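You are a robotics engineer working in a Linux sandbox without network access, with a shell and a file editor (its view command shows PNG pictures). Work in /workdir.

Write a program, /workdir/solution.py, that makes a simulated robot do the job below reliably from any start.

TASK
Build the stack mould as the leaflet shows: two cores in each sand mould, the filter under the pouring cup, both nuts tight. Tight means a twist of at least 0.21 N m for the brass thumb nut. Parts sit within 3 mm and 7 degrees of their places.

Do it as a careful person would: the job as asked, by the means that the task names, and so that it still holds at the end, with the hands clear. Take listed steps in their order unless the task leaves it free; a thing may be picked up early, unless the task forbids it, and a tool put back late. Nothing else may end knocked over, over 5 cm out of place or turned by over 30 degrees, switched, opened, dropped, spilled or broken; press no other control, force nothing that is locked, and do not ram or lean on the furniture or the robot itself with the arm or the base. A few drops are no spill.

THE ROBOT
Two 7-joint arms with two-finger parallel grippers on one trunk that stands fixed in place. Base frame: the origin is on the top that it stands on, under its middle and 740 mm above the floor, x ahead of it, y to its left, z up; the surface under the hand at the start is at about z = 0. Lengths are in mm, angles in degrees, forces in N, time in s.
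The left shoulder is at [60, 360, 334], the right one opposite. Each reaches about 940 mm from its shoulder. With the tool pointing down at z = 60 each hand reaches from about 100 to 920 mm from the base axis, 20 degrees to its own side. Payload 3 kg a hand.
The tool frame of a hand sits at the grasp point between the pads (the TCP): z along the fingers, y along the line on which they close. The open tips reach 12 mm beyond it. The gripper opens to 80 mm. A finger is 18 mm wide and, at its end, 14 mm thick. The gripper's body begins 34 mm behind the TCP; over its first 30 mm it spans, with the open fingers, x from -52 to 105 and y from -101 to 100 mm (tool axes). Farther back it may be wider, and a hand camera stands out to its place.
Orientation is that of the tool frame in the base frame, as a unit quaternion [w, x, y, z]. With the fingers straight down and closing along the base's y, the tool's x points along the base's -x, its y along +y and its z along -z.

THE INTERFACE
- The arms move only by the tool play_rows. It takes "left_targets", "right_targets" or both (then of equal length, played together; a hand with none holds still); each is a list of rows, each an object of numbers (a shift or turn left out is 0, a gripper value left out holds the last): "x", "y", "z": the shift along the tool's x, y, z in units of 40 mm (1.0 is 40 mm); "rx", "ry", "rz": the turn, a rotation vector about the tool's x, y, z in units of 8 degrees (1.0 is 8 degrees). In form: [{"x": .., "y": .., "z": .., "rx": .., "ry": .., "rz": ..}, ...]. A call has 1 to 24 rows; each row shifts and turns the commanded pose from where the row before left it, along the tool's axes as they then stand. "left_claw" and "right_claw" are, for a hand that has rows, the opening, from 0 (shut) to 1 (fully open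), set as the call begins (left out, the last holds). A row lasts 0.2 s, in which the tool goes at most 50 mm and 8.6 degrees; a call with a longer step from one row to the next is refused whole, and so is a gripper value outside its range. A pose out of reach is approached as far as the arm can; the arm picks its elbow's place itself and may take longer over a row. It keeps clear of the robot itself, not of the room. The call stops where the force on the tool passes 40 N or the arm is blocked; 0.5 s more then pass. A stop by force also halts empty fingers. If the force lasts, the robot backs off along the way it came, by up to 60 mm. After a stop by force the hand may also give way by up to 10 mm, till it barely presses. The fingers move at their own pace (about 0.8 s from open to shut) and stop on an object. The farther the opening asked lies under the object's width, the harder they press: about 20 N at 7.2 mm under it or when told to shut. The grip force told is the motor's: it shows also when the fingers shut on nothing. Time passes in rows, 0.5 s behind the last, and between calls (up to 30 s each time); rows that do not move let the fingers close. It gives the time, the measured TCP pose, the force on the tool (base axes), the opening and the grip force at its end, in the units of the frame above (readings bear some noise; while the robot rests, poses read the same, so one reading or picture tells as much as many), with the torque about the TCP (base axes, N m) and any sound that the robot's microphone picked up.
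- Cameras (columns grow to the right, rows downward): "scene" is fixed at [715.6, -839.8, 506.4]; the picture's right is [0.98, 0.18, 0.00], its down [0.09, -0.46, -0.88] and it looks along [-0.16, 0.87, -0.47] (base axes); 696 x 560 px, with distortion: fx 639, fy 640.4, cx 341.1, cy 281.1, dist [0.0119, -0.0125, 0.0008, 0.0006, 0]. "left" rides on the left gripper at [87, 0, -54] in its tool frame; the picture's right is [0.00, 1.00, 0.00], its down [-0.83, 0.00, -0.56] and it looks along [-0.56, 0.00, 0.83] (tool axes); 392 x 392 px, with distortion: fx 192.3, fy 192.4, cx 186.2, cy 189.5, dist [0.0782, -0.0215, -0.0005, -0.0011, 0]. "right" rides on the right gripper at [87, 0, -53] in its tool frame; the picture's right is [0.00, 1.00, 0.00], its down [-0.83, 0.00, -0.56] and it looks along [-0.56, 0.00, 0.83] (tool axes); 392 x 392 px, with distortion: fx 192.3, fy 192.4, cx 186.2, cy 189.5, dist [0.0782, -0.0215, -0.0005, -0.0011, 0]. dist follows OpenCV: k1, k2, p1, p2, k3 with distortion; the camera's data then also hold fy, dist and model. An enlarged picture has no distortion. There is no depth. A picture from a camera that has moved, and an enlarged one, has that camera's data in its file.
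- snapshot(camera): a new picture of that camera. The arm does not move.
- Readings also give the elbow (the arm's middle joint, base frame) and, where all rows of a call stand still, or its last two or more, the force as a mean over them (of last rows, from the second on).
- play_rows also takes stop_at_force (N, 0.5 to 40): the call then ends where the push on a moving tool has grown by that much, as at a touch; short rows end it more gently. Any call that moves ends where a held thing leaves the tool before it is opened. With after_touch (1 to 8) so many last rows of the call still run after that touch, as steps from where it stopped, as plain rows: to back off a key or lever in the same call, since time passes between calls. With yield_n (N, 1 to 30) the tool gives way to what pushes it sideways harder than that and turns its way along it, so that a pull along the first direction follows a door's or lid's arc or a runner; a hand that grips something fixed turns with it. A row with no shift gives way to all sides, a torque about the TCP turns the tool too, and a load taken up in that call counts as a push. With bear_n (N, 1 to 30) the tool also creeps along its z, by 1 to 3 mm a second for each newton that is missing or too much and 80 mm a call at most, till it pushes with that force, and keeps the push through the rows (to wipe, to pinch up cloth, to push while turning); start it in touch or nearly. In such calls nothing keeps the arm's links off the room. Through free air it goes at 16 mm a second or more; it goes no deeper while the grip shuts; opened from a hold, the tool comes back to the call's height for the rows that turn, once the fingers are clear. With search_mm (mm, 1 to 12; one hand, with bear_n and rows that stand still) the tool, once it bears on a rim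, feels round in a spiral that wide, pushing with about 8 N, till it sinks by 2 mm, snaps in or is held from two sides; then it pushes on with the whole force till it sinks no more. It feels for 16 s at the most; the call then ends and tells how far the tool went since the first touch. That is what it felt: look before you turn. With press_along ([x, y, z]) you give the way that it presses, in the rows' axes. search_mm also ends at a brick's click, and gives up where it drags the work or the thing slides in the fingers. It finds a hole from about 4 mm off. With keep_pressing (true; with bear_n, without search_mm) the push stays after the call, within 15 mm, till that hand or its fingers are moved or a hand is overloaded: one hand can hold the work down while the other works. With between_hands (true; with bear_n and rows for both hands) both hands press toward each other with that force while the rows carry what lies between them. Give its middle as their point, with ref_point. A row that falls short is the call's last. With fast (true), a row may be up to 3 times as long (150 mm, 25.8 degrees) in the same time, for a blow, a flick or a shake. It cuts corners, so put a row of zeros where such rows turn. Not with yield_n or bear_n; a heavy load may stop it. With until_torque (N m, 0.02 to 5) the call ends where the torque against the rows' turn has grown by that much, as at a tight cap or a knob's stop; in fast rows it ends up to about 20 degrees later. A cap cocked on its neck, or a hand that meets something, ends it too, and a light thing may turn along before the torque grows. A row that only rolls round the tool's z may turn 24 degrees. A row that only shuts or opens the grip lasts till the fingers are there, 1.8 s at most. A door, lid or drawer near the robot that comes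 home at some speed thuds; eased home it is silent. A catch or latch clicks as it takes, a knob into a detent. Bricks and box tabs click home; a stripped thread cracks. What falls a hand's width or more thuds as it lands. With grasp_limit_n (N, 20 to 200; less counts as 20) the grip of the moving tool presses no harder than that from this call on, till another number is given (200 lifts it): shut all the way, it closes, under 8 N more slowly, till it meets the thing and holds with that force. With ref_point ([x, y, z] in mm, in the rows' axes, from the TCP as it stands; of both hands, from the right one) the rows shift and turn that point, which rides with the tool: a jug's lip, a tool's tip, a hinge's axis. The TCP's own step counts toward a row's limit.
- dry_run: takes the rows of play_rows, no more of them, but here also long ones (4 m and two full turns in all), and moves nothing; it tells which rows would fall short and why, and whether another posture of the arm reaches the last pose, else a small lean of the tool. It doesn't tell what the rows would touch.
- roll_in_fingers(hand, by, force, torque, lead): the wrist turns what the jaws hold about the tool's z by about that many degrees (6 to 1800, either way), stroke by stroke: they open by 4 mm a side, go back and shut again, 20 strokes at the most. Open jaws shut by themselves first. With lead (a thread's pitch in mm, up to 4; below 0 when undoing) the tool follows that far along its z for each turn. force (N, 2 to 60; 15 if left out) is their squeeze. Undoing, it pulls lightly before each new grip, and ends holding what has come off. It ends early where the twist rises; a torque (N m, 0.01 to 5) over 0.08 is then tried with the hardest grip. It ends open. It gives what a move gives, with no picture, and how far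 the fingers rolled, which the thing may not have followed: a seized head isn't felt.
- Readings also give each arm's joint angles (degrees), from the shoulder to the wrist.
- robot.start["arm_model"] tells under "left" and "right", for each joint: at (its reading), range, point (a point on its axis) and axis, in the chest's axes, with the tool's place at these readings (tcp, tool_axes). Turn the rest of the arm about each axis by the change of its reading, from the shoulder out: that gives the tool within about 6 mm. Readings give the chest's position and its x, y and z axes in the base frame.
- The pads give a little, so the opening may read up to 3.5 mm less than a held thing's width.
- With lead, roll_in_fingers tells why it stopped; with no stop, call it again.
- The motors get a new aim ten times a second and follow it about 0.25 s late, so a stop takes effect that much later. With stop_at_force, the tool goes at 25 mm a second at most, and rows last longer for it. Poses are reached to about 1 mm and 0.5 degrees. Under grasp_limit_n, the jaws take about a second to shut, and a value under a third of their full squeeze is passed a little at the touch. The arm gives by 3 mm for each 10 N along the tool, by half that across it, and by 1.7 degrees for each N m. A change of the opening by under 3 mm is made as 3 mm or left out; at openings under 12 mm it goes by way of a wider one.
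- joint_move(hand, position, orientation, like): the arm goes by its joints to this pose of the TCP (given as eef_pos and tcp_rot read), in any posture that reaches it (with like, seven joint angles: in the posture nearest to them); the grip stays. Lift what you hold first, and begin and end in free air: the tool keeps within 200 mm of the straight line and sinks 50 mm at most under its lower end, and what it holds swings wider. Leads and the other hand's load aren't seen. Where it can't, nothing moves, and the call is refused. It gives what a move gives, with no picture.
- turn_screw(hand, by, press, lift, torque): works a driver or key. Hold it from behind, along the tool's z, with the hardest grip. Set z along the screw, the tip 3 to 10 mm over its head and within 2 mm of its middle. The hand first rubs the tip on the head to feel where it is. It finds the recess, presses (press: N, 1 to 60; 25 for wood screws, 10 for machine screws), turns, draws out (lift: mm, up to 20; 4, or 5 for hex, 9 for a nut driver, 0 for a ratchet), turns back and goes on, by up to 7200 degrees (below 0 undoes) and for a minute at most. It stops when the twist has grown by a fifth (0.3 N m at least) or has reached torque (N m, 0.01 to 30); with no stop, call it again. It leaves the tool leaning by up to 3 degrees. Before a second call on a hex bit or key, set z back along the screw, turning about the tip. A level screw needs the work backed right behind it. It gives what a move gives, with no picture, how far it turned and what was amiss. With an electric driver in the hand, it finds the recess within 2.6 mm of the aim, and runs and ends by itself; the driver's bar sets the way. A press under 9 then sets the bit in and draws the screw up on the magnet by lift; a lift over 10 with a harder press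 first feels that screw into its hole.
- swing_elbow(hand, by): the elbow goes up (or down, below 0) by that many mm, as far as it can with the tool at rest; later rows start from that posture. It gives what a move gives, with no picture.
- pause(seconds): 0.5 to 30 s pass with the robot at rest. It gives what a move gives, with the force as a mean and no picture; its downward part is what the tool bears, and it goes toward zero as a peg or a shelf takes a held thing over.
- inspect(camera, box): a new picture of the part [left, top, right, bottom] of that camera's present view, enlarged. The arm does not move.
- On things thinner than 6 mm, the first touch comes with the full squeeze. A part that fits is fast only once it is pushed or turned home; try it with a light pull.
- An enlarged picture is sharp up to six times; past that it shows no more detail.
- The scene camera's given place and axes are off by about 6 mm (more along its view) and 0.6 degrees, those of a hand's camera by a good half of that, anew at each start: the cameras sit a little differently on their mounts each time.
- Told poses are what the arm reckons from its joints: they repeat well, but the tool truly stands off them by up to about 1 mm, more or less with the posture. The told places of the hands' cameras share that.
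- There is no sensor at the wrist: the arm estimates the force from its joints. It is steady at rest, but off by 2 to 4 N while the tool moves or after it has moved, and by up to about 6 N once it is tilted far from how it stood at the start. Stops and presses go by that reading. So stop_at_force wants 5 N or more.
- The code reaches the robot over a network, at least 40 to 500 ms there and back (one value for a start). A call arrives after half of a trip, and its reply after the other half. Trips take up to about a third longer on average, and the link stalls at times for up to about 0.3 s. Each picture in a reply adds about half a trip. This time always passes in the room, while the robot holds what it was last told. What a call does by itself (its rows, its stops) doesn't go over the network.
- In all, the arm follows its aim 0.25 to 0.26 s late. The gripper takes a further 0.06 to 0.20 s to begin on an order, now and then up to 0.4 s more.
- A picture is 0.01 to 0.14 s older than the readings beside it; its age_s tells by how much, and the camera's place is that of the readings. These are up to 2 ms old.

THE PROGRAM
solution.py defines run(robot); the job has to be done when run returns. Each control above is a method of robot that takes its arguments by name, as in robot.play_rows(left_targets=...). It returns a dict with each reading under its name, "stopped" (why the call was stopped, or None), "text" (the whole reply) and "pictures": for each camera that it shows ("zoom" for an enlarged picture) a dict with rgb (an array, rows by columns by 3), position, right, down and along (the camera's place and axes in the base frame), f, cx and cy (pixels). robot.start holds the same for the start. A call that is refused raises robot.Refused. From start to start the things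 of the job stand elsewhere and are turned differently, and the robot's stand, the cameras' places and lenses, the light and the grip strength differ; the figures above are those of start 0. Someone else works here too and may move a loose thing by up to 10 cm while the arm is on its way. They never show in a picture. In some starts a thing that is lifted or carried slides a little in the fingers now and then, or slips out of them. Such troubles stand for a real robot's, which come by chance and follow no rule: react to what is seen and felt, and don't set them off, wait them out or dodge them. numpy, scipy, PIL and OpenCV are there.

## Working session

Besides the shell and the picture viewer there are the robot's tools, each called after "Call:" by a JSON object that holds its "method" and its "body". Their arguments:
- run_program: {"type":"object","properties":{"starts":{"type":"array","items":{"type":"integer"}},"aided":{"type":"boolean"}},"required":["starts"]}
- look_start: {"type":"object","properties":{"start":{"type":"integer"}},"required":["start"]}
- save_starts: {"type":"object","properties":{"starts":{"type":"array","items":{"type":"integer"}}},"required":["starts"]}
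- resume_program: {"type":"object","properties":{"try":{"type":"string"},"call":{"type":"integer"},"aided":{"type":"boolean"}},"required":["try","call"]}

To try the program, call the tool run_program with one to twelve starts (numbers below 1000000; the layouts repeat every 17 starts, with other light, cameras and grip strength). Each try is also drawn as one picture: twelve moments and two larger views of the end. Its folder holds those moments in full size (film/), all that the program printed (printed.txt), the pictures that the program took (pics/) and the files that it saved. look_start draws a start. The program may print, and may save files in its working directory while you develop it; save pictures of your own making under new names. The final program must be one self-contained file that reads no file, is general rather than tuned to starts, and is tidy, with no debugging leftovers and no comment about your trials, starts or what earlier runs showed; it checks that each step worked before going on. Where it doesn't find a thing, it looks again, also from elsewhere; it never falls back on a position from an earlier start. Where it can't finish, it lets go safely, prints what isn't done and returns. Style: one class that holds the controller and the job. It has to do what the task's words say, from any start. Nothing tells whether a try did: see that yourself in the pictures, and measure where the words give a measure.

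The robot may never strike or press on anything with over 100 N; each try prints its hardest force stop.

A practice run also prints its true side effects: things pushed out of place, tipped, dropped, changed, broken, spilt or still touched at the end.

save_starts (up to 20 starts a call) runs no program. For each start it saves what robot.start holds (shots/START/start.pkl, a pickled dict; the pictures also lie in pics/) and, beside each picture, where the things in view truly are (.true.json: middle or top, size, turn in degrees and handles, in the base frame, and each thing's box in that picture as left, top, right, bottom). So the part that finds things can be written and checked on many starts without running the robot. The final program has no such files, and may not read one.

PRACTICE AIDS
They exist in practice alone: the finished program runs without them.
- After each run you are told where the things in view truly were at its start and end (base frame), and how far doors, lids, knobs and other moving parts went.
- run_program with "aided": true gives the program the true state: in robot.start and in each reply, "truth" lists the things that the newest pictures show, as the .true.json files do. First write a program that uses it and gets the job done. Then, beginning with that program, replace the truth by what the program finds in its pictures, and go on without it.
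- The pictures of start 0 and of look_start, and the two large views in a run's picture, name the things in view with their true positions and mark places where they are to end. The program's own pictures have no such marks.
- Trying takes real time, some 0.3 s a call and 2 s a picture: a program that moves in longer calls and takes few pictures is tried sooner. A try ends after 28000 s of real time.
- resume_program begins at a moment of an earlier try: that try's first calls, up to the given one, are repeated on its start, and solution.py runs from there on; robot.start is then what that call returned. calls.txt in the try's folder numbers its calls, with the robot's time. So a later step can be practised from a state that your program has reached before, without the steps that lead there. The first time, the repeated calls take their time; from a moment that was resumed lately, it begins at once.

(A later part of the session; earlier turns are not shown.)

```bash
cd /workdir; cat src/a_head.py src/b_shapes.py src/e_plan.py
```

```text
"""Builds the stack mould as the leaflet shows.

The hand cameras find the parts by colour and measure them by fitting their shapes to the edges in the
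pictures. Each part is measured before it is gripped, in the fingers, and in its place. Grips are chosen by
the room they leave the hand; a part that lies badly is first stood up on a free spot. Lengths are in mm,
angles in degrees, and poses are 4 x 4 matrices in the base frame.
"""
from functools import lru_cache
from itertools import product
from types import SimpleNamespace as Record

import cv2
import numpy as np
from numpy.linalg import inv, norm
from scipy import ndimage
from scipy.spatial.transform import Rotation


# ---------------------------------------------------------------------------------------------- shapes

def shape(boxes=(), cones=(), bores=()):
    """A solid of boxes (x0, x1, y0, y1, z0, z1) and upright cones (x, z0, z1, r0, r1), less bores (as cones)."""
    a = np.linspace(0, 2 * np.pi, 20, endpoint=False)
    hulls = [np.array(list(product(b[:2], b[2:4], b[4:]))) for b in boxes]
    hulls += [np.vstack([np.c_[x + r * np.cos(a), r * np.sin(a), z + 0 * a] for z, r in ((z0, r0), (z1, r1))])
              for x, z0, z1, r0, r1 in cones]
    return Record(boxes=np.reshape(boxes, (-1, 6)), cones=np.reshape(cones, (-1, 5)), bores=np.reshape(bores, (-1, 5)),
                  hulls=hulls, extent=norm(np.ptp(np.vstack(hulls), axis=0)[1:]) / 2)


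def lathe(profile, places=(0,)):
    """The cones of a round body with this profile of (z, radius) points, one body at each x of places."""
    return [(x, z0, z1, r0, r1) for x in places for (z0, r0), (z1, r1) in zip(profile, profile[1:]) if z1 > z0]


def slab(height, bores):
    """One of the long parts that go over the rods."""
    return shape([(-90, 90, -28, 28, 0, height)], bores=bores + lathe([(-1, 4.9), (height + 1, 4.9)], RODS))


RODS, SEATS = (-75, 75), (-37, 37)
ROD_TOP, THREAD_FOOT, BASE_TOP, BOARD_TOP, SEAT_DEPTH, RECESS_DEPTH = 194, 167.5, 17, 10, 14, 6
SHAPES = {
    'base': shape([(-110, 110, -55, 55, 0, BASE_TOP)], lathe([(BASE_TOP, 4), (192.8, 4), (ROD_TOP, 2.9)], RODS)),
    'tips': shape(cones=lathe([(164, 4), (192.8, 4), (ROD_TOP, 2.9)], RODS)),
    'mould': slab(28, lathe([(-1, 6), (29, 6)]) + lathe([(14, 8.35), (20, 8.35), (20, 18), (29, 18)], SEATS)),
    'cover': slab(24, lathe([(-1, 6), (18, 6), (18, 15.5), (25, 15.5)])),
    'plate': slab(8, lathe([(-1, 22.4), (9, 22.4)])),
    'core': shape(cones=lathe([(0, 6.5), (1.5, 8), (22.5, 8), (24, 6.5)])),
    'filter': shape(cones=lathe([(0, 14), (1, 15), (17, 15), (18, 14)])),
    'collar': shape(cones=lathe([(0, 11), (12, 11)]), bores=lathe([(-1, 5.9), (1, 4.7), (11, 4.7), (13, 5.9)])),
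    'nut': shape(cones=lathe([(0, 8.5), (4.8, 8.5), (4.8, 14.7), (14.6, 14.3)]),
                 bores=lathe([(-1, 4.4), (16, 4.4)])),
    'cup': shape(cones=lathe([(0, 21), (22, 21), (42, 28), (52, 28)]),
                 bores=lathe([(-1, 16.5), (22, 16.5), (42, 23.5), (53, 23.5)])),
}


def hand_shape(opening):
    """The gripper with its camera and wrist, in the tool frame."""
    w = opening / 2
    boxes = [(-21, 21, -102, 102, -65, -34), (-32, 32, -102, 102, -107, -55), (-52, -30, -16, 16, -87, -47),
             (30, 58, -5, 5, -112, -78), (58, 73, -5, 5, -100, -70), (73, 96, -5, 5, -96, -62),
             (76, 110, -14, 14, -83, -55), (88, 104, -14, 14, -55, -47)]
    for y0, y1, z0, z1, x in ((w, w + 14, -8, 12, 9), (w + 3, w + 21, -20, -8, 10), (w + 6, w + 28, -36, -20, 11)):
        boxes += [(-x, x, y0, y1, z0, z1), (-x, x, -y1, -y0, z0, z1)]
    return shape(boxes, [(0, -270, -107, 48, 46)])


# -------------------------------------------------------------------------------------------- geometry

def frame(place=(0, 0, 0), axes=np.eye(3)):
    pose = np.eye(4)
    pose[:3, :3], pose[:3, 3] = axes, place
    return pose


def turn(vector):
    """Rotation matrix of a rotation vector in radians."""
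    return Rotation.from_rotvec(vector).as_matrix()


def spin(yaw):
    return frame(axes=turn([0, 0, np.radians(yaw)]))


def pitch(tilt):
    return frame(axes=turn([0, np.radians(tilt), 0]))


def rolled(angle):
    return frame(axes=turn([np.radians(angle), 0, 0]))


def raised(pose, by):
    return frame((0, 0, by)) @ pose


def halfway(a, b):
    return frame((a[:3, 3] + b[:3, 3]) / 2, Rotation.from_matrix([a[:3, :3], b[:3, :3]]).mean().as_matrix())


def carry(pose, points):
    return np.asarray(points, float) @ pose[:3, :3].T + pose[:3, 3]


def unit(v):
    return v / (norm(v, axis=-1, keepdims=True) + 1e-12)


def heading(v):
    return np.degrees(np.arctan2(v[1], v[0]))


def lean(pose):
    """Angle between a pose's z axis and the vertical."""
    return np.degrees(np.arccos(np.clip(pose[2, 2], -1, 1)))


def distance(solid, points):
    """Signed distance of points, given in a solid's own frame, from its surface."""
    def nearest(gaps):
        outside = np.sqrt(sum(np.maximum(g, 0) ** 2 for g in gaps))
        return (outside + np.minimum(np.maximum.reduce(gaps), 0)).min(axis=1, initial=1e6)

    def cones(c):
        radius = c[:, 3] + (c[:, 4] - c[:, 3]) * np.clip((z - c[:, 1]) / (c[:, 2] - c[:, 1]), 0, 1)
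        return nearest([np.hypot(x - c[:, 0], y) - radius, np.maximum(c[:, 1] - z, z - c[:, 2])]) if len(c) else 1e6

    x, y, z = points.T[:, :, None]
    b = solid.boxes
    boxes = nearest([np.maximum(b[:, 2 * k] - v, v - b[:, 2 * k + 1]) for k, v in enumerate((x, y, z))]) if len(b) else 1e6
    return np.maximum(np.minimum(boxes, cones(solid.cones)), -cones(solid.bores))


def contours(solid, eye):
    """Points and directions along a solid's edges and along its outline as seen from eye, in its own frame."""
    points, ways = [], []

    def line(a, b):
        a, b = np.array(a, float), np.array(b, float)
        count = int(np.clip(norm(b - a) / 1.5, 1, 30))
        points.append(a + (b - a) * (np.arange(count)[:, None] + 0.5) / count)
        ways.append(np.tile(unit(b - a), (count, 1)))

    for box in solid.boxes:
        for k, corner in product(range(3), product((0, 1), repeat=3)):
            if not corner[k]:
                line(*[[box[2 * i] if not (corner[i] or (i == k and end)) else box[2 * i + 1] for i in range(3)]
                       for end in (0, 1)])
    for x, z0, z1, r0, r1 in solid.cones:
        reach = np.hypot(eye[0] - x, eye[1]) + 1e-9
        cosine = (r0 + (r1 - r0) * (eye[2] - z0) / (z1 - z0)) / reach
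        if abs(cosine) < 1:
            for a in np.arctan2(eye[1], eye[0] - x) + np.arccos(cosine) * np.array([-1, 1]):
                line((x + r0 * np.cos(a), r0 * np.sin(a), z0), (x + r1 * np.cos(a), r1 * np.sin(a), z1))
    top = max([*solid.boxes[:, 5], *solid.cones[:, 2]])
    rings = {(x, z, np.interp(z, (z0, z1), (r0, r1)))
             for x, z0, z1, r0, r1 in [*solid.cones, *solid.bores] for z in (max(z0, 0), min(z1, top))}
    for x, z, r in sorted(rings):
        a = np.linspace(0, 2 * np.pi, int(np.clip(4 * r, 16, 40)), endpoint=False)
        points.append(np.c_[x + r * np.cos(a), r * np.sin(a), np.full_like(a, z)])
        ways.append(np.c_[-np.sin(a), np.cos(a), 0 * a])
    points, ways = np.vstack(points), np.vstack(ways)
    real = np.abs(distance(solid, points)) < 0.3
    return points[real], ways[real]


def unobstructed(points, eye, things):
    """Which points can be seen from eye past the things, found by stepping along each line of sight."""
    ways, far = unit(eye - points), norm(eye - points, axis=1)
    seen = np.ones(len(points), bool)
    for thing in things:
        inward = inv(thing.pose)
        starts, steps = carry(inward, points), ways @ inward[:3, :3].T
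        gone, live = np.full(len(points), 0.8), np.flatnonzero(seen)
        for k in range(24):
            gap = distance(thing.solid, starts[live] + gone[live, None] * steps[live])
            seen[live[gap < -0.12]] = False
            gone[live] += np.maximum(gap, 0.6 + 0.25 * k)
            live = live[(gap >= -0.12) & (gone[live] < far[live] - 30)]
            if not len(live):
                break
    return seen


HEIGHT = {kind: max([*s.boxes[:, 5], *s.cones[:, 2]]) for kind, s in SHAPES.items()}
EDGE_CONTRAST = 6
LONG, SYMMETRIC = ('base', 'mould', 'cover', 'plate'), ('core', 'collar', 'filter')


def part(kind, pose):
    return Record(kind=kind, solid=SHAPES[kind], pose=pose, score=0, studied=False)


def middle(thing):
    return carry(thing.pose, (0, 0, HEIGHT[thing.kind] / 2))


def corners(thing):
    return carry(thing.pose, np.vstack(thing.solid.hulls))


def underside(thing):
    return corners(thing)[:, 2].min()



# -------------------------------------------------------------------------------------------- planning

SIDE = {'right': -1, 'left': 1}
SHOULDER = {hand: np.array([60, 360 * side, 334]) for hand, side in SIDE.items()}
UPPER_ARM, FOREARM, WRIST_BACK, WRIST_OFFSET = 327, 393, 207, 88
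DOWN = frame(axes=np.diag([-1.0, 1, -1]))
MARGINS = (1, 3, 5, 7, 11, 17)

# How each kind is held: the width between the pads, their opening round it, and the squeeze. For round parts
# also how far down the finger tips may go in its place, the height of its waist, and how far it may lean and
# still settle upright.
GRIPS = {
    'mould': Record(width=58, opening=73, squeeze=200),
    'cover': Record(width=56, opening=70, squeeze=200),
    'plate': Record(width=56, opening=70, squeeze=200),
    'core': Record(width=16, opening=28, squeeze=20, floor=15.5, waist=16, lean=20),
    'filter': Record(width=30, opening=43, squeeze=20, floor=8, waist=11, lean=35),
    'collar': Record(width=22, opening=34, squeeze=20, floor=2, waist=8, lean=35),
    'nut': Record(width=29, opening=42, squeeze=20, floor=3, waist=11, lean=30),
    'cup': Record(width=56, opening=70, squeeze=20, floor=38, waist=46, lean=15),
}


@lru_cache
def hand_points(opening):
    """Points on the faces of the fingers and on those of the rest of the hand, in the tool frame."""
    solid, fingers, body = hand_shape(opening), [], []
    for box in solid.boxes:
        group, step = (fingers, 4) if box[5] > -30 else (body, 8)
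        group += product(*[np.linspace(a, b, int((b - a) / step) + 2) for a, b in box.reshape(3, 2)])
    (_, z0, z1, radius, _), = solid.cones
    body += [(radius * np.cos(a), radius * np.sin(a), z) for a in np.radians(range(0, 360, 10)) for z in np.arange(z1, z0, -12)]
    return [np.float32(points[distance(solid, points) > -0.5]) for points in (np.array(fingers), np.array(body))]


def skin(kind):
    """Points all over a part, in its own frame."""
    hull = np.vstack(SHAPES[kind].hulls)
    return np.float32(list(product(*[np.linspace(a, b, int((b - a) / 15) + 2) for a, b in zip(hull.min(axis=0), hull.max(axis=0))])))


def yaw_of(hand, poses):
    """The tool's turn about the vertical, and how far that is from the middle of the wrist's range."""
    neutral = heading((poses[..., :3, 3] - SHOULDER[hand]).T) - 45 * SIDE[hand]
    twist = (heading(poses[..., :3, 1].T) - 90 - neutral + 180) % 360 - 180
    return neutral + twist, twist


def posture(hand, poses):
    """Points on the underside of the forearm for tool poses, and how hard each pose is for the arm (inf: too hard)."""
    along, shoulder = poses[:, :3, 2], SHOULDER[hand]
    back, elbow = poses[:, :3, 3] - WRIST_BACK * along, shoulder
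    for _ in range(2):
        offset = unit(np.cross(along, np.cross(elbow - back, along)))
        wrist = back + WRIST_OFFSET * offset
        span, way = norm(wrist - shoulder, axis=1, keepdims=True), unit(wrist - shoulder)
        foot = np.clip((span ** 2 + UPPER_ARM ** 2 - FOREARM ** 2) / (2 * span), -UPPER_ARM, UPPER_ARM)
        elbow = shoulder + foot * way + np.sqrt(UPPER_ARM ** 2 - foot ** 2) * unit((0, 0, 1) - way * way[:, 2:])
    roll = np.degrees(np.arctan2(-(offset * poses[:, :3, 1]).sum(axis=1), (offset * poses[:, :3, 0]).sum(axis=1)))
    twist = np.maximum(np.abs(yaw_of(hand, poses)[1]), np.abs((180 - roll + 45 * SIDE[hand]) % 360 - 180))
    near = norm((wrist - shoulder)[:, :2], axis=1)
    strain = (twist / 140) ** 4 + np.exp((span[:, 0] - 705) / 12) + np.exp((200 - near) / 35)
    strain[(twist > 150) | (span[:, 0] > 714) | (near < 130) | (poses[:, 1, 3] * SIDE[hand] < -250)] = np.inf
    bowl = 58 * np.array([axes[:, 2] for axes in axis_turns() if axes[2, 2] < 0.01])
    joints = [wrist - 40 * offset] + [wrist + k * unit(elbow - wrist) for k in (0, 70, 140, 210)]
    return np.concatenate([joint[:, None] + bowl for joint in joints], axis=1), strain


def widened(heights):
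    """A map of heights, widened by each of the MARGINS."""
    maps = [heights]
    for radius in np.diff([0, *MARGINS]):
        maps.append(cv2.dilate(maps[-1], disc(int(radius))))
    return maps[1:]


def lack(heights, poses, points):
    """How far each pose has to rise for its points to be over a map of heights."""
    points = points @ np.float32(poses[:, :3, :3].transpose(0, 2, 1)) + np.float32(poses[:, None, :3, 3])
    return (height_at(heights, points) - points[..., 2]).max(axis=1)


def lift_needed(hand, poses, opening, room, level):
    """How far each tool pose has to rise to keep the margin of a level; the fingers may come nearer."""
    fingers, body = hand_points(opening)
    forearm = posture(hand, poses)[0]
    arm = np.maximum(lack(room[level], poses, body), (height_at(room[max(level, 3)], forearm) - forearm[..., 2]).max(axis=1))
    return np.maximum(arm + MARGINS[level], lack(room[max(level - 1, 0)], poses, fingers) + 0.5)


def cost(hand, poses, opening, room):
    """How bad each tool pose is, by the arm's strain, the hand's slant and the room round it; inf rules it out."""
    slant, roll = np.degrees(np.arccos(np.clip(-poses[:, 2, 2], -1, 1))), np.abs(poses[:, 2, 1])
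    costs = np.where((slant < 56) & (roll < 0.35), posture(hand, poses)[1] + (slant / 45) ** 2 + (roll / 0.2) ** 2, np.inf)
    live, margins = np.flatnonzero(np.isfinite(costs)), np.full(len(poses), 1e-9)
    for level in range(1, len(MARGINS)):
        if len(live):
            live = live[lift_needed(hand, poses[live], opening, room, level) <= 0]
            margins[live] = MARGINS[level]
    return np.where(margins > 1, costs + 12 / margins, np.inf)


def between(hand, start, goal, step, swing=8.0):
    """Tool poses from start to goal, at most step mm and swing degrees apart, turning the way the wrist allows."""
    yaws = [yaw_of(hand, pose)[0] for pose in (start, goal)]
    first, last = [(spin(-yaw) @ pose)[:3, :3] for yaw, pose in zip(yaws, (start, goal))]
    tip, shift = Rotation.from_matrix(last @ first.T).as_rotvec(), goal[:3, 3] - start[:3, 3]
    count = 1 + int(max(norm(shift) / step, norm(np.degrees(tip) + [0, 0, yaws[1] - yaws[0]]) / swing))
    return [frame(start[:3, 3] + k * shift, spin(np.interp(k, (0, 1), yaws))[:3, :3] @ turn(k * tip) @ first)
            for k in np.arange(1, count + 1) / count]


def rows_through(poses):
    """The rows of play_rows that lead from the first pose through the others."""
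    steps = [inv(a) @ b for a, b in zip(poses, poses[1:])]
    return [dict(zip(('x', 'y', 'z', 'rx', 'ry', 'rz'),
                     map(float, [*s[:3, 3] / 40, *np.degrees(Rotation.from_matrix(s[:3, :3]).as_rotvec()) / 8]))) for s in steps]


def pinch(height, tilt):
    """The tool's pose in a round part's frame, when the pads meet it at this height and lean by tilt."""
    return frame((0, 0, height)) @ pitch(tilt) @ DOWN @ frame((0, 0, -5))


def placing_grips(kind):
    """Tool poses in a part's frame with which it can be put in its place, each with a cost of its own."""
    if kind == 'mould':
        return [(frame((-8, 1.2 * side, 26.5)) @ rolled(-10 * side) @ DOWN, 0) for side in (-1, 1)]
    if kind in LONG:
        height, offsets = (20, (0, 20, -20)) if kind == 'cover' else (13.5, (0, 25, -25, 50, -50, 62, -62))
        return [(frame((x, 0, height + 0.12 * abs(tilt))) @ pitch(tilt) @ DOWN, abs(x) / 40 + abs(tilt) / 30)
                for x, tilt in product(offsets, (-15, 0, 10, 20, 30))]
    tilts = np.radians([0] if kind == 'nut' else [-24, -16, -8, 0, 7, 14, 21, 28, 36, 45])
    return [(pinch(GRIPS[kind].floor + 7 * np.cos(a) + 9 * abs(np.sin(a)), np.degrees(a)), 0) for a in tilts]


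def turned(pose, grip, kind):
    """The tool poses that a grip gives on a part, one for each way that the part can be turned and look the same."""
    return np.array([pose @ spin(yaw) @ grip for yaw in range(0, 360, 180 if kind in LONG else 10)])


def either_end(thing):
    """A part's pose and, if it may go either way up, the same pose reversed."""
    reverse = thing.pose @ frame((0, 0, HEIGHT[thing.kind])) @ pitch(180)
    return [thing.pose, reverse] if thing.kind in SYMMETRIC else [thing.pose]


def direct_plans(hand, thing, goal, room, goal_room):
    """Ways to take a part straight to the goal, as (cost, hand, part's pose, tool's poses there and at the goal)."""
    opening = GRIPS[thing.kind].opening
    for pose, (grip, extra) in product(either_end(thing), placing_grips(thing.kind)):
        picks, places = turned(pose, grip, thing.kind), turned(goal, grip, thing.kind)
        costs = cost(hand, picks, opening, room)[:, None] + extra
        if np.isfinite(costs).any():
            costs = costs + cost(hand, places, opening, goal_room)
            costs += np.abs(yaw_of(hand, picks)[0][:, None] - yaw_of(hand, places)[0]) / 250
            for i, j in zip(*np.unravel_index(np.argsort(costs, axis=None)[:2], costs.shape)):
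                if np.isfinite(costs[i, j]):
                    yield Record(cost=costs[i, j], hand=hand, pose=pose, pick=picks[i], place=places[j], final=True)


def free_spots(hand, near, room, past):
    """Some flat, free places on the bench within easy reach, near a given one."""
    low, high = cv2.erode(room[-1], np.ones((25, 25))), cv2.dilate(room[-1], np.ones((25, 25)))
    flat = (high == low) & (high <= BOARD_TOP) & (cv2.erode(room[0], np.ones((51, 51))) == high) & (past < -70)
    places = 40 * np.argwhere(flat[::40, ::40]) + MAP_CORNER
    out = norm(places - SHOULDER[hand][:2], axis=1)
    places = places[(out > 330) & (out < 680) & (places[:, 0] > 200) & (np.abs(places[:, 1] - SHOULDER[hand][1]) < 380)]
    places = places[np.argsort(norm(places - near[:2], axis=1))][:24:3]
    return np.c_[places, height_at(high, places)]


def resting_poses(hand, kind, grip, places, room):
    """The best tool pose to set down a round part held with a grip on one of the places, with its cost.

    The part is to settle upright; failing that, it is laid on its side to be taken anew.
    """
    best = (np.inf, None)
    for tilt in [t for t in (0, 8, -8, 14, -14, 20, -20, 28, -28, 35, -35) if abs(t) <= GRIPS[kind].lean] + [90, -90]:
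        lying = raised(pitch(tilt), -underside(part(kind, pitch(tilt))))
        if (lying @ grip)[2, 2] < -0.55:
            lying = raised(lying, np.clip(lack(np.zeros(MAP_SIZE, np.uint8), (lying @ grip)[None], hand_points(0)[0])[0] + 1, 0, 3))
            poses = np.array([frame(place) @ spin(yaw) @ lying @ grip for place in places for yaw in range(0, 360, 30)])
            costs = cost(hand, poses, GRIPS[kind].opening, room) + min(2.5 * (tilt / GRIPS[kind].lean) ** 2, 15)
            best = min(best, (costs.min(), poses[costs.argmin()]), key=lambda option: option[0])
    return best


def staging_plans(hand, thing, room, past):
    """Ways to move a round part that lies badly to a free place."""
    kind, places = thing.kind, free_spots(hand, middle(thing), room, past)
    for pose, tilt in product(either_end(thing), range(-180, 180, 6)) if len(places) else ():
        picks = turned(pose, pinch(GRIPS[kind].waist, tilt), kind)
        picks = picks[(picks[:, 2, 2] < -0.55) & (np.abs(picks[:, 2, 1]) < 0.35)]
        if len(picks):
            lifts = np.clip(lack(room[2], picks, hand_points(GRIPS[kind].opening)[0]) + 1.2, 0, 6)
            picks[:, 2, 3] += lifts
            costs = cost(hand, picks, GRIPS[kind].opening, room) + lifts / 8
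            if np.isfinite(costs.min()):
                pick = picks[costs.argmin()]
                extra, place = resting_poses(hand, kind, squared(inv(pose) @ pick), places, room)
                if np.isfinite(extra):
                    yield Record(cost=costs.min() + extra, hand=hand, pose=pose, pick=pick, place=place, final=False)


def squared(grip):
    """A grip on a round part, turned about the part's axis till the fingers close along the part's y."""
    return spin(90 - heading(grip[:3, 1])) @ grip
```

```bash
cd /workdir; cat src/f_job.py | head -420
```

```text
# ------------------------------------------------------------------------------------------------- job

def leaflet():
    """The steps in their order.

    Each has a kind of part, its place along the line of the rods, the height of its underside there, and the
    ledges: how far over that height the part can catch on something as it goes down.
    """
    steps, z = [], BASE_TOP
    for _ in range(4):
        steps += [('mould', 0, z)] + [('core', x, z + HEIGHT['mould'] - SEAT_DEPTH) for x in SEATS]
        z += HEIGHT['mould']
    top = z + HEIGHT['cover']
    steps += [('cover', 0, z), ('filter', 0, top - RECESS_DEPTH), ('plate', 0, top)]
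    steps += [('collar', x, top + HEIGHT['plate']) for x in RODS]
    steps += [('nut', x, top + HEIGHT['plate'] + HEIGHT['collar']) for x in RODS] + [('cup', 0, top)]

    def ledges(kind, z):
        if kind in HOLDER:
            return [{'core': SEAT_DEPTH - 8, 'filter': RECESS_DEPTH, 'cup': HEIGHT['plate'] + 2}[kind]]
        cores = [HEIGHT['core'] - SEAT_DEPTH] if kind in ('mould', 'cover') and z > BASE_TOP else []
        return [ROD_TOP - z, THREAD_FOOT - z] + cores

    return [Record(kind=kind, x=x, z=z, ledges=ledges(kind, z)) for kind, x, z in steps]


STATIONS = {'right': ((230, -230), (540, -170)), 'left': ((420, 330), (630, 290))}
HOLDER = {'core': 'mould', 'filter': 'cover', 'cup': 'plate'}
NUT_PITCH, NUT_TORQUE = 1.25, 0.32


class Mishap(Exception):
    """A step went wrong in a way that another try may mend."""


class StackMouldBuilder:
    """Drives the robot and builds the stack mould."""

    def __init__(self, robot):
        self.robot, self.reply = robot, robot.start
        self.correction, self.cast = {hand: np.eye(4) for hand in SIDE}, {}
        self.mount = {hand: inv(self.tool(hand)) @ told_camera(robot.start['pictures'][hand]) for hand in SIDE}
        self.wide = {hand: self.view_of(hand, robot.start['pictures'][hand]) for hand in SIDE}
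        self.opening, self.aim = {hand: 80 for hand in SIDE}, {hand: self.tool(hand) for hand in SIDE}
        self.bench, self.past = np.zeros(MAP_SIZE, np.float32), None
        self.steps, self.stack, self.loose, self.surveys = leaflet(), [], [], 0
        self.hand, self.held, self.dropped, self.room = 'right', None, None, widened(self.bench)

    # Moving

    def tool(self, hand=None):
        hand = hand or self.hand
        w, x, y, z = self.reply[f'{hand}_tcp_rot']
        return frame(self.reply[f'{hand}_eef_pos'], Rotation.from_quat([x, y, z, w]).as_matrix())

    def width(self):
        return self.reply[f'{self.hand}_grip_width']

    def play(self, poses, **options):
        """Leads the tool through poses; tells whether it was stopped by a touch that the options ask for."""
        rows = rows_through([halfway(self.aim[self.hand], self.tool()), *poses])
        for k in range(0, len(rows), 24):
            self.reply = self.robot.play_rows(**{f'{self.hand}_targets': rows[k:k + 24],
                                                 f'{self.hand}_claw': 0 if self.held else self.opening[self.hand] / 80}, **options)
            self.aim[self.hand] = self.tool() if self.reply['stopped'] else poses[-1]
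            if self.held and self.width() < GRIPS[self.held.kind].width - 5:
                self.dropped, self.held = part(self.held.kind, self.tool() @ self.held.pose), None
                raise Mishap(f'the {self.dropped.kind} is not in the fingers')
            if self.reply['stopped'] and not options:
                raise Mishap(self.reply['stopped'])
            if self.reply['stopped']:
                return True
        return False

    def move(self, goal, step=25, rest=0, **options):
        return self.play(between(self.hand, self.tool(), goal, step) + [goal] * rest, **options)

    def lower(self, goal, step=2.5, force=7):
        """Feels its way to the goal; tells whether it touched something."""
        return self.move(goal, step, stop_at_force=force)

    def stir(self, start, depth, radius):
        """Sinks from start in small circles, so that a hole finds its way past a step; tells whether it was stopped."""
        turns = np.arange(1, 25) * 2 * np.pi / 5
        return self.play([frame((radius * np.cos(a), radius * np.sin(a), -depth * a / turns[-1])) @ start for a in turns], stop_at_force=9)

    def route(self, hand, start, goal, opening):
        """Tool poses that lead from start to goal over all that stands between them."""
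        way = np.array([start, *between(hand, start, goal, 36)])
        lifts = lift_needed(hand, way, opening, self.room, len(MARGINS) - 1)
        lifts = np.maximum(lifts, lack(self.room[-1], way, hand_points(opening)[0]) + 15)
        if self.held:
            lifts = np.maximum(lifts, lack(self.room[-1], way, carry(self.held.pose, skin(self.held.kind))) + 15)
        if lifts.max() <= 0:
            return list(way[1:])
        heights, k = ndimage.maximum_filter1d(way[:, 2, 3] + np.maximum(lifts + 5, 0), 3), np.arange(len(way))
        way[:, 2, 3] = (heights - 30 * np.abs(k - k[:, None])).max(axis=1)
        return [*between(hand, start, way[0], 30), *way[1:], way[-1], *between(hand, way[-1], goal, 12 if lifts[-1] > 0 else 30)]

    def travel(self, goal, opening=None):
        """Takes the working hand to the goal through free air, and lets it come to rest."""
        self.opening[self.hand] = opening or self.opening[self.hand]
        self.play(self.route(self.hand, self.tool(), goal, self.opening[self.hand]) + [goal])

    def use(self, hand):
        """Makes a hand the working one; the other one waits at its own side."""
        if hand != self.hand:
            self.park()
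        self.hand = hand

    def park(self):
        self.travel(frame((400, 470 * SIDE[self.hand], 330)) @ DOWN)

    def reachable(self, hand, poses):
        """Whether the arm can go through these tool poses."""
        poses = [self.tool(hand), *poses]
        way = [pose for a, b in zip(poses, poses[1:]) for pose in between(hand, a, b, 1000, 100)]
        try:
            return 'every row is in reach' in self.robot.dry_run(**{f'{hand}_targets': rows_through(poses[:1] + way)})['text']
        except self.robot.Refused:
            return False

    def update_room(self, without=None):
        self.room = widened(draw_heights(self.bench, self.others(without)))

    def others(self, thing):
        return [t for t in self.stack + self.loose if t is not thing]

    # Looking

    def view_of(self, hand, picture):
        tool = told_camera(picture) @ inv(self.mount[hand])
        view = Record(image=cv2.GaussianBlur(np.float32(picture['rgb']), (0, 0), 0.9), f=picture['f'], tool=tool,
                      centre=np.array([picture['cx'], picture['cy']]), mount=self.mount[hand], correction=self.correction[hand],
                      gripper=Record(solid=hand_shape(self.reply[f'{hand}_grip_width']), pose=tool), screens=[])
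        if hand in self.cast:
            view.labels = label(view, self.cast[hand])
        return view

    def zoom(self, centre, half):
        """An enlarged view of a square of the working hand's picture."""
        size = len(self.wide[self.hand].image) - 1
        half = np.clip(half, size / 12, size / 2)
        centre = np.clip(centre, half, size - half)
        box = [float(v) for v in (*centre - half, *centre + half)]
        view = self.view_of(self.hand, self.robot.inspect(camera=self.hand, box=box)['pictures']['zoom'])
        if self.held:
            view.screens = [part(self.held.kind, view.tool @ self.held.pose)]
        return view

    def look(self, points, border=12):
        """A view of some points with a border of so many mm round them."""
        wide = Record(**{**vars(self.wide[self.hand]), 'tool': self.tool()})
        pixels, depth = project(wide, points)
        pixels = np.clip(pixels, 0, len(wide.image))
        return self.zoom((pixels.min(axis=0) + pixels.max(axis=0)) / 2,
                         np.ptp(pixels, axis=0).max() / 2 + border * wide.f / np.median(depth) + 4)

    def viewpoints(self, point, away, count, variety):
        """Tool poses from which the camera sees a point from well-spread directions.

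        With a variety above 0 the hand is also turned differently for each; below 0 it is turned little.
        """
        mount, poses, rays = self.mount[self.hand], [], []
        neutral = yaw_of(self.hand, frame(point))
        for twist, tilt, slant, bearing in product(range(-120, 121, 40), (5, 25, 45), (8, 38), range(0, 360, 45)):
            axes, ray = spin(neutral[0] - neutral[1] + twist) @ pitch(tilt) @ DOWN, (spin(bearing) @ pitch(slant))[:3, 2]
            sight = -ray @ (axes @ mount)[:3, :3]
            line = point + np.arange(20, away, 4)[:, None] * ray
            if abs(sight[0]) < 0.6 * sight[2] and -0.7 * sight[2] < sight[1] < 0.25 * sight[2] \
                    and (height_at(self.room[2], line) < line[:, 2]).all():
                poses.append(frame(point + away * ray - (axes @ mount)[:3, 3]) @ axes)
                rays.append(ray)
        poses, rays = np.reshape(poses, (-1, 4, 4)), np.reshape(rays, (-1, 3))
        costs = cost(self.hand, poses, 80, self.room)

        def unlike(pose):
            return np.degrees(Rotation.from_matrix(poses[:, :3, :3] @ pose[:3, :3].T).magnitude())

        chosen, spread = [], rays[:, 2] * -30 + min(variety, 0) * unlike(self.tool())
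        while len(chosen) < count and np.isfinite(costs).any():
            best = np.argmax(spread - 5 * costs)
            costs[best] = np.inf
            if self.reachable(self.hand, [poses[best]]):
                apart = np.degrees(np.arccos(np.clip(rays @ rays[best], -1, 1))) + variety * unlike(poses[best])
                spread = np.minimum(spread, apart) if chosen else apart
                chosen.append(poses[best])
        return sorted(chosen, key=lambda pose: yaw_of(self.hand, pose)[0]) if variety > 0 else chosen

    def views_round(self, thing, count=3, variety=-0.2):
        """Close views of a thing from several sides, by the nearer hand."""
        point, views = middle(thing), []
        self.use('left' if point[1] > 60 else 'right')
        self.update_room(thing)
        poses = self.viewpoints(point, 215 if thing.kind in LONG else 170, count, variety)
        self.update_room()
        for pose in poses:
            self.travel(pose, 80)
            views.append(self.look(corners(thing), 10 if thing.kind in LONG else 25))
        return views

    def study(self, thing):
        """Measures a thing from close by, whichever way it lies; tells whether it is there."""
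        views, others = self.views_round(thing), self.others(thing)
        if len(views) < 2:
            return False
        if thing.kind in LONG:
            fit(thing, views, (3, 3, 10, 10, 10, 4), 12, others)
            thing.score = np.mean(fit(thing, views, (5, 5, 3, 3, 3, 3), 4, others))
        else:
            kinds = SYMMETRIC if thing.kind in SYMMETRIC else (thing.kind,)
            for _ in range(2):
                place = middle(thing)
                vars(thing).update(vars(identify(kinds, place, views, self.bench, others, 0.75)))
                if norm(middle(thing) - place) < 4:
                    break
        thing.studied = True
        return thing.score > 0.5

    def calibrate(self, hand):
        """Finds how a hand's camera sits on its mount, from views all round a mould."""
        slabs = [t for t in self.loose if t.kind in ('mould', 'cover') and (middle(t)[1] > 60) == (hand == 'left')]
        if not slabs:
            raise Mishap(f'no mould in sight of the {hand} hand')
        slab = min(slabs, key=lambda t: norm(middle(t)[:2] - (500, 280 * SIDE[hand])) + 150 * (t.kind == 'cover'))
        views = self.views_round(slab, 4, 1)
        fit(slab, views, (3, 3, 5, 5, 5, 5), 13, self.others(slab), calibrate=True)
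        slack = (3, 3, 3, 3, 3, 3)
        if lean(slab.pose) < 2 and abs(slab.pose[2, 3] - BOARD_TOP) < 4:
            slab.pose[2, 3], slack = BOARD_TOP, (3, 3, 3, 3, 3, 0.03)
        if np.mean(fit(slab, views, slack, 5, self.others(slab), calibrate=True)) < 0.5:
            self.correction[hand][:] = np.eye(4)
            raise Mishap(f'the {hand} camera does not measure the mould')

    def overview(self, hand):
        """Views of a hand's side of the bench from high up, from new places each time."""
        self.use(hand)
        stations, axes = [], pitch(19) @ DOWN
        shift = min(self.surveys, 1) * 60 * np.array([np.cos(2.4 * self.surveys), np.sin(2.4 * self.surveys)])
        for place in STATIONS[hand]:
            camera = (place[0] + min(shift[0], 0), place[1] + shift[1], 520)
            self.travel(frame(camera - (axes @ self.mount[hand])[:3, 3]) @ axes, 80)
            size = len(self.wide[hand].image)
            stations.append([self.zoom(size * np.array(spot), 0.174 * size) for spot in product((0, 0.5, 1), (0, 0.48))])
        if hand not in self.cast:
            self.cast[hand] = colour_cast(sum(stations, []))
        for view in sum(stations, []):
            view.labels = label(view, self.cast[hand])
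        return stations

    def missing(self):
        """The kinds of which fewer are known, and well seen, than the steps to come need."""
        need, have = [step.kind for step in self.steps], [t.kind for t in self.loose if t.studied or sure(t)]
        return [kind for kind in GRIPS if have.count(kind) < need.count(kind)]

    def find_base(self, stations):
        """Looks for the base where it was last seen, then round that place and all over; its load goes along."""
        def tried(pose):
            base = part('base', pose)
            load = [part(t.kind, pose @ inv(self.stack[0].pose) @ t.pose) for t in self.stack[1:]]
            views = showing(base, sum(stations, []))
            fit(base, views, (0, 0, 5, 8, 8, 0), 9, load)
            base.score = np.mean(sorted(fit(base, views, (0, 0, 3, 4, 4, 0), 4, load))[-2:] or 0)
            return base

        found = [tried(t.pose) for t in self.stack[:1]]
        if not found or found[0].score < 0.45:
            poses = [pose for views in stations for kinds, pose in sightings(views, self.past < 12, [], True) if 'base' in kinds]
            if len(self.stack) > 1:
                poses = [frame((x, y, 0)) @ self.stack[0].pose for x, y in product(range(-36, 37, 18), repeat=2)]
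            found += map(tried, poses)
        base = max(found, key=lambda t: t.score + 0.05 * (t is found[0]), default=None)
        if base is None or base.score < 0.3:
            raise Mishap('the base is not found')
        for thing in self.stack[1:]:
            thing.pose = base.pose @ inv(self.stack[0].pose) @ thing.pose
        base.level, self.stack[:1] = 0, [base]

    def survey(self):
        """Finds all parts that are not yet in their places, and the first time what else stands on the bench."""
        stations = self.overview(self.hand) + self.overview('left' if self.hand == 'right' else 'right')
        self.surveys += 1
        if self.past is None:
            past = past_table(stations)
            self.loose = find_long_parts(stations, past < 12, [])
            self.bench = bench_heights(stations, past, self.loose)
            for hand in sorted(SIDE, key=lambda hand: hand != self.hand):
                self.calibrate(hand)
            self.past = past_table(stations)
        self.find_base(stations)
        self.loose = [t for t in find_long_parts(stations, self.past < 12, self.stack) if t.kind != 'base']
        if len(self.stack) == 1:
            self.bench = bench_heights(stations, self.past, self.stack + self.loose)
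        self.loose += find_round_parts(stations, self.past < 12, self.bench, self.stack + self.loose)
        for thing in sorted((t for t in self.loose if not sure(t)), key=lambda t: -t.score):
            alike = SYMMETRIC if thing.kind in SYMMETRIC else (thing.kind,)
            if not set(alike) & set(self.missing()) or not self.study(thing) or not vacant(middle(thing), self.others(thing)):
                self.loose = [t for t in self.loose if t is not thing]
        self.update_room()

    # Picking

    def plan(self, things, goal):
        """The best way that the arms can go to bring one of the things to the goal, or else nearer to that."""
        for staging in (False, True):
            for thing in things:
                self.update_room(thing)
                if not staging:
                    there = widened(draw_heights(self.bench, self.loose)) if thing.kind == 'mould' else self.room
                    plans = [plan for hand in SIDE for plan in direct_plans(hand, thing, goal, self.room, there)]
                else:
                    plans = [plan for hand in SIDE if thing.kind not in LONG for plan in staging_plans(hand, thing, self.room, self.past)]
                for plan in sorted(plans, key=lambda plan: plan.cost)[:12]:
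                    above = [raised(pose, max(240 - pose[2, 3], 50)) for pose in (plan.pick, plan.place)]
                    if self.reachable(plan.hand, [above[0], plan.pick, above[0], above[1], plan.place]):
                        thing.pose, plan.thing = plan.pose, thing
                        return plan
        return None

    def confirm(self, thing, views):
        """Measures a thing anew where it is believed to be; tells whether it is there."""
        others = self.others(thing)
        if thing.kind in LONG:
            found = part(thing.kind, thing.pose)
            found.score = np.mean(fit(found, views, (3, 3, 3, 4, 4, 2), 5, others))
        elif lean(thing.pose) < 0.1:
            found = identify((thing.kind,), middle(thing), views, self.bench, others, -1)
        else:
            found = part(thing.kind, thing.pose)
            found.score = np.mean(fit(found, views, (3, 3, 3, 2, 2, 1), 2.5, others))
        if found.score > 0.45:
            thing.pose = found.pose
        return found.score > 0.45

    def pick(self, plan):
        """Measures the plan's thing on the way down and takes it; tells whether it was there."""
        thing, hold, views = plan.thing, GRIPS[plan.thing.kind], []
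        grip = inv(thing.pose) @ plan.pick
        clear = corners(thing)[:, 2].max() - carry(plan.pick, hand_points(hold.opening)[0])[:, 2].min() + 8
        self.use(plan.hand)
        self.update_room()
        self.travel(raised(plan.pick, clear + 45), hold.opening)
        views.append(self.look(corners(thing), 15))
        if not self.confirm(thing, views):
            return False
        self.move(raised(thing.pose @ grip, clear), 15, 1)
        views.append(self.look(corners(thing)))
        if not self.confirm(thing, views):
            return False
        pick = thing.pose @ grip
        if self.lower(raised(pick, 0.6 * clear), 4) or self.lower(pick, 3) and self.tool()[2, 3] > pick[2, 3] + 2.5:
            self.move(raised(self.tool(), 40))
            return False
        self.loose = [t for t in self.loose if t is not thing]
        self.update_room()
        self.held = part(thing.kind, inv(grip))
        self.held.origin = thing.pose
        self.play([self.tool()], grasp_limit_n=hold.squeeze)
        if self.width() > hold.width + 2.5:
            self.release(hold.opening)
            raise Mishap(f'the {thing.kind} sits wrongly in the fingers')
        self.held.pose[[0, 2], 3] = (inv(self.tool()) @ thing.pose)[[0, 2], 3]
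        self.move(raised(self.tool(), 16), 8)
        return True

    def measure_held(self, view):
        """Finds how the held part sits in the fingers; returns the angle by which it has turned there."""
        seen = Record(**{**vars(view), 'tool': np.eye(4), 'screens': [], 'gripper': Record(solid=view.gripper.solid, pose=np.eye(4))})
        held, long = self.held, self.held.kind in LONG
        tries = [part(held.kind, held.pose)]
        near = [part(t.kind, inv(view.tool) @ t.pose) for t in self.stack if t.kind in ('base', HOLDER.get(held.kind))]
        tries[0].score = fit(tries[0], [seen], (2, 4, 1, 2, 1, 2) if long else (0.5, 3, 0.5, 1.2, 0.3, 1.2), 4, near)[0]
        if tries[0].score < 0.6:
            for tilt, slide in product((-20, -13, -6, 0, 6, 13, 20), (0, 5)):
                tries.append(part(held.kind, frame((0, 0, slide + 5)) @ pitch(tilt) @ frame((0, 0, -5)) @ held.pose))
                tries[-1].score = fit(tries[-1], [seen], (1 + 3 * long, 5, 1, 4, 0.6 + long, 4), 5, near)[0] - 0.08
        best = max(tries, key=lambda t: t.score)
        if best.score < 0.35:
            raise Mishap(f'the {held.kind} is not seen in the fingers')
        change, held.pose = np.degrees(np.arccos(np.clip(best.pose[:3, 2] @ held.pose[:3, 2], -1, 1))), best.pose
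        return change

    def held_corners(self):
        return carry(self.tool(), corners(self.held))

    def release(self, opening, lift=35):
        """Opens the fingers and draws the hand up; returns the part as it was left."""
        thing, self.held, self.opening[self.hand] = part(self.held.kind, self.tool() @ self.held.pose), None, opening
        self.play([self.tool()])
        self.move(raised(self.tool(), lift), 12, 1)
        return thing

    def set_down(self, place):
        """Puts the held part on the bench, about where a tool pose leaves it."""
        self.travel(raised(place, 30))
        self.measure_held(self.look(self.held_corners()))
        kind = self.held.kind
        ground = height_at(self.bench, carry(place, middle(self.held)))
        gap = 0 if kind in LONG else underside(part(kind, place @ self.held.pose)) - ground
        if not self.lower(raised(place, 5 - gap), 5):
            self.lower(raised(place, -1.5 - gap), 1.5, 5)
        thing = self.release(GRIPS[kind].opening)
        if kind not in LONG and lean(thing.pose) < 60:
            thing.pose = frame((*middle(thing)[:2], ground))
        self.loose.append(thing)
        self.update_room()
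        return thing

    def put_back(self):
        """Frees the hand: a long part goes back where it was, a round one to a free place."""
        held = self.held
        if held.kind in LONG:
            return self.set_down(held.origin @ inv(held.pose))
        places = free_spots(self.hand, self.tool()[:3, 3], self.room, self.past)
        price, place = resting_poses(self.hand, held.kind, squared(inv(held.pose)), places, self.room) if len(places) else (np.inf, None)
        return self.set_down(place if np.isfinite(price) else held.origin @ inv(held.pose))

    # Placing
```

```bash
cd /workdir; cat src/f_job.py | tail -n +421; cat dev/x4.py; cat dev/mk.py; cat dev/log.sh
```

```text
    def holder(self, step):
        """The part that a step's part is set into, or else the base."""
        return [t for t in self.stack if t.kind == HOLDER.get(step.kind, 'base')][-1]

    def goal(self, step):
        holder = self.holder(step).pose
        return frame((*carry(holder, (step.x, 0, 0))[:2], holder[2, 3] + step.z - self.holder(step).level)) @ spin(heading(holder[:3, 0]))

    def aimed(self, step, place):
        """The tool pose, turned about like place, that brings the held part to the step's goal."""
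        goal, held = self.goal(step), self.held
        if held.kind in LONG:
            return min((goal @ spin(yaw) @ inv(held.pose) for yaw in (0, 180)), key=lambda p: norm(p[:3, :3] - place[:3, :3]))
        axis = (place @ held.pose)[:3, 2]
        upright = frame(axes=turn(np.cross(axis, (0, 0, 1)) * (lean(place @ held.pose) > 3))) @ place
        return frame(goal[:3, 3] - (upright @ held.pose)[:3, 3]) @ upright

    def marks(self, step):
        """Points on what a step's part is to be set on."""
        if step.kind in HOLDER:
            return corners(self.holder(step))
        return carry(self.stack[0].pose, [(x, 0, z) for x in ([step.x] if step.x else RODS) for z in (ROD_TOP - 20, ROD_TOP)])

    def measure_holder(self, step, views):
        """Measures anew what a step's part is to be set on."""
        holder = self.holder(step)
        found = part('tips' if holder.kind == 'base' else holder.kind, holder.pose)
        slack = (0, 0, 0, 4, 4, 1.5) if found.kind == 'tips' and step.x else (0, 0, 2, 4, 4, 1.5)
        support = fit(found, views, slack, 5, [t for t in self.stack[1:] if t is not holder])
        if support.max() < 0.45:
            raise Mishap(f'the {holder.kind} is not where it was')
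        holder.pose = found.pose

    def sight_rods(self, step, plan):
        """Measures the rods with the empty hand turned as it will be for the step, so that its errors cancel."""
        self.use(plan.hand)
        self.update_room()
        self.travel(raised(plan.place, ROD_TOP + 80 - plan.place[2, 3]), GRIPS[step.kind].opening)
        views = [self.look(self.marks(step))]
        self.measure_holder(step, views)
        self.move(raised(self.tool(), -50), 20, 1)
        self.measure_holder(step, views + [self.look(self.marks(step))])

    def hover(self, step, place):
        """Brings the held part just over its first ledge, measuring it and its goal."""
        entry = step.ledges[0]
        if step.kind in HOLDER:
            over = lift_needed(self.hand, self.aimed(step, place)[None], self.opening[self.hand], self.room, len(MARGINS) - 1)[0]
            self.travel(raised(self.aimed(step, place), max(over + 5, entry + 50)))
            self.measure_holder(step, [self.look(self.marks(step))])
            self.move(raised(self.aimed(step, place), max(over + 5, entry + 50)))
            self.move(raised(self.aimed(step, place), entry + 16), 12, 1)
        else:
            self.travel(raised(self.aimed(step, place), entry + 22))
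        view = self.look(np.vstack([self.held_corners(), self.marks(step)]) if step.kind not in LONG else self.held_corners())
        self.measure_held(view)
        if step.kind not in LONG:
            self.measure_holder(step, [view])
        target = self.aimed(step, place)
        points = carry(target, np.vstack(hand_points(self.width())))
        if min(distance(t.solid, carry(inv(t.pose), points)).min() for t in self.stack) < 0.3:
            raise Mishap(f'the {step.kind} has turned too far in the fingers')
        self.move(raised(target, entry + 8), 4)

    def height(self, step):
        """How far the held part is over its goal."""
        return (self.tool() @ self.held.pose)[2, 3] - self.goal(step)[2, 3]

    def ease(self, step, place, height):
        """Sets the held part straight where it is, then draws it up to a height over its goal."""
        target = self.aimed(step, place)
        self.move(raised(target, self.height(step) + 1.5), 1, 1)
        if self.lower(raised(target, max(height, self.height(step))), 4, 12):
            raise Mishap(f'the {step.kind} is stuck')

    def pass_ledge(self, step, place, ledge, radius):
        """One go at taking the held part down past a ledge, straight or stirred; it is eased back if that fails."""
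        target = self.aimed(step, place)
        if not self.lower(raised(target, ledge + 3.5), 8, 10) and not (radius and self.stir(raised(target, ledge + 3), 6, radius)):
            self.lower(raised(target, max(ledge - 7, -2.5)), 1.8, 6)
        passed = self.height(step) < max(ledge - 4.5, 2.2)
        if step.kind in LONG or not passed:
            passed &= self.measure_held(self.look(self.held_corners())) < 1.5
        if not passed:
            self.ease(step, place, ledge + 3.5)
        return passed

    def insert(self, step, place):
        """Lowers the held part into its place and tells whether it got there; if not, it is lifted clear again."""
        self.hover(step, place)
        if step.kind == 'nut':
            return self.screw_down(step, place)
        if all(any(self.pass_ledge(step, place, ledge, radius) for radius in (0, 1, 1.5, 2)) for ledge in step.ledges):
            target = self.aimed(step, place)
            for _ in range(3):
                if self.height(step) > 6:
                    self.lower(raised(target, 4), 8, 10)
            if step.ledges[-1] > 7:
                self.lower(raised(target, -2.5), 1.5, 6)
            if self.height(step) < 2.2:
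                return True
        self.ease(step, place, step.ledges[0] + 16)
        return False

    def screw_down(self, step, place):
        raise NotImplementedError

    def seated(self, step, thing):
        """Whether a part is seen in its place; then it joins the stack, else the loose parts if it is seen at all."""
        goal = self.goal(step)
        thing.pose = goal if thing.kind not in LONG else min((goal @ spin(yaw) for yaw in (0, 180)), key=lambda p: norm(p - thing.pose))
        if fit(thing, [self.look(corners(thing))], (1, 1, 1, 1, 1, 1), 2.5, self.stack)[0] < 0.5 and not self.study(thing):
            raise Mishap(f'the {step.kind} is not in its place')
        there = thing.kind == step.kind and norm(middle(thing) - carry(goal, (0, 0, HEIGHT[step.kind] / 2))) < 2.5 \
            and min(lean(thing.pose), 180 - lean(thing.pose) if step.kind in SYMMETRIC else 180) < 5
        if there:
            thing.pose, thing.level = frame(middle(thing) - (0, 0, HEIGHT[step.kind] / 2)) @ spin(heading(thing.pose[:3, 0])), step.z
        (self.stack if there else self.loose).append(thing)
        self.update_room()
        return there

    def attempt(self, step):
        """One go at a step; tells whether its part is in its place after it."""
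        goal, dropped, self.dropped = self.goal(step), self.dropped, None
        if dropped and norm((middle(dropped) - goal[:3, 3])[:2]) < 40:
            return self.seated(step, dropped)
        things = sorted((t for t in self.loose if t.kind == step.kind), key=lambda t: norm(middle(t) - goal[:3, 3]))
        plan = self.plan(things, goal)
        if plan is None:
            raise Mishap(f'no {step.kind} is found that can be gripped')
        if plan.final and step.kind not in HOLDER:
            self.sight_rods(step, plan)
        if not self.pick(plan):
            if not self.study(plan.thing):
                raise Mishap(f'the {step.kind} is not where it was')
            return False
        if not plan.final:
            self.set_down(plan.place)
            return False
        if not any(self.insert(step, plan.place) for _ in range(2)):
            self.put_back()
            return False
        return self.seated(step, self.release(GRIPS[step.kind].opening) if self.held else part('nut', goal))

    def recover(self):
        """Frees the working hand and draws it up."""
        if self.held:
            self.put_back()
        self.play([self.tool()])
        self.move(raised(self.tool(), np.clip(300 - self.tool()[2, 3], 0, 60)))

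    def build(self):
        """Does the steps in their order; after a mishap it frees the hand, looks round again and goes on."""
        tries, lost = 0, True
        while self.steps and tries < 8:
            tries += 1
            try:
                if lost:
                    self.recover()
                    self.survey()
                    lost = False
                if self.attempt(self.steps[0]):
                    self.steps, tries = self.steps[1:], 0
            except (Mishap, self.robot.Refused) as mishap:
                print(f'Trying again: {mishap}')
                lost = True
        self.park()
        print('Not done: ' + ', '.join(step.kind for step in self.steps) if self.steps else 'The stack mould is built.')


def run(robot):
    StackMouldBuilder(robot).build()
def experiment(s):
    h=s.hand; s.held=None
    def info(tag):
        r=s.robot.inspect(camera=h,box=[100,130,290,320])
        print(tag,'t',s.robot.t,'tool',s.tool()[:3,3].round(1),'yaw',yaw_of(h,s.tool())[1].round(1),s.reply[h+'_contact_force'],s.reply[h+'_moment'],s.width(),s.reply['text'].split('chest axes')[1][60:][:600])
    for k in range(3):
        s.reply=s.robot.roll_in_fingers(hand=h,by=1080,lead=1.25,force=20,torque=0.32); info('roll')
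        print({k:v for k,v in s.reply.items() if not k.startswith(('left','right','text','chest','truth'))})
"""mk.py [final] | [exp=file] [resume=RUNDIR:CALL]"""
import sys,glob,pickle,base64
a=dict(x.split('=',1) if '=' in x else (x,1) for x in sys.argv[1:])
s=''.join(open(f).read() for f in sorted(glob.glob('/workdir/src/[a-z]_*.py')))
if 'final' not in a:
    s+=open('/workdir/dev/trailer.py').read()
    if 'exp' in a: s+=open(a['exp']).read()
    if 'resume' in a:
        d,n=a['resume'].split(':'); S=pickle.load(open(f'/workdir/runs/{d}/states.pkl','rb'))
        s+=f"\nRESUME=({int(n)},{base64.b64encode(S[int(n)][1])!r})\n"
open('/workdir/solution.py','w').write(s); compile(s,'solution.py','exec'); print(len(s.splitlines()),'lines')
#!/bin/sh
# log.sh RUN [pattern]: condensed log
f=$(ls -d /workdir/runs/$1* | head -1)/printed.txt
grep -v "^      #" $f | grep -v "^     [a-z]* \[" | sed 's/ s0.00//; s/^ *//; s/  */ /g; s/\[ /[/g; s/ \]/]/g' | grep -e "${2:-.}" | cut -c1-${3:-190}
```

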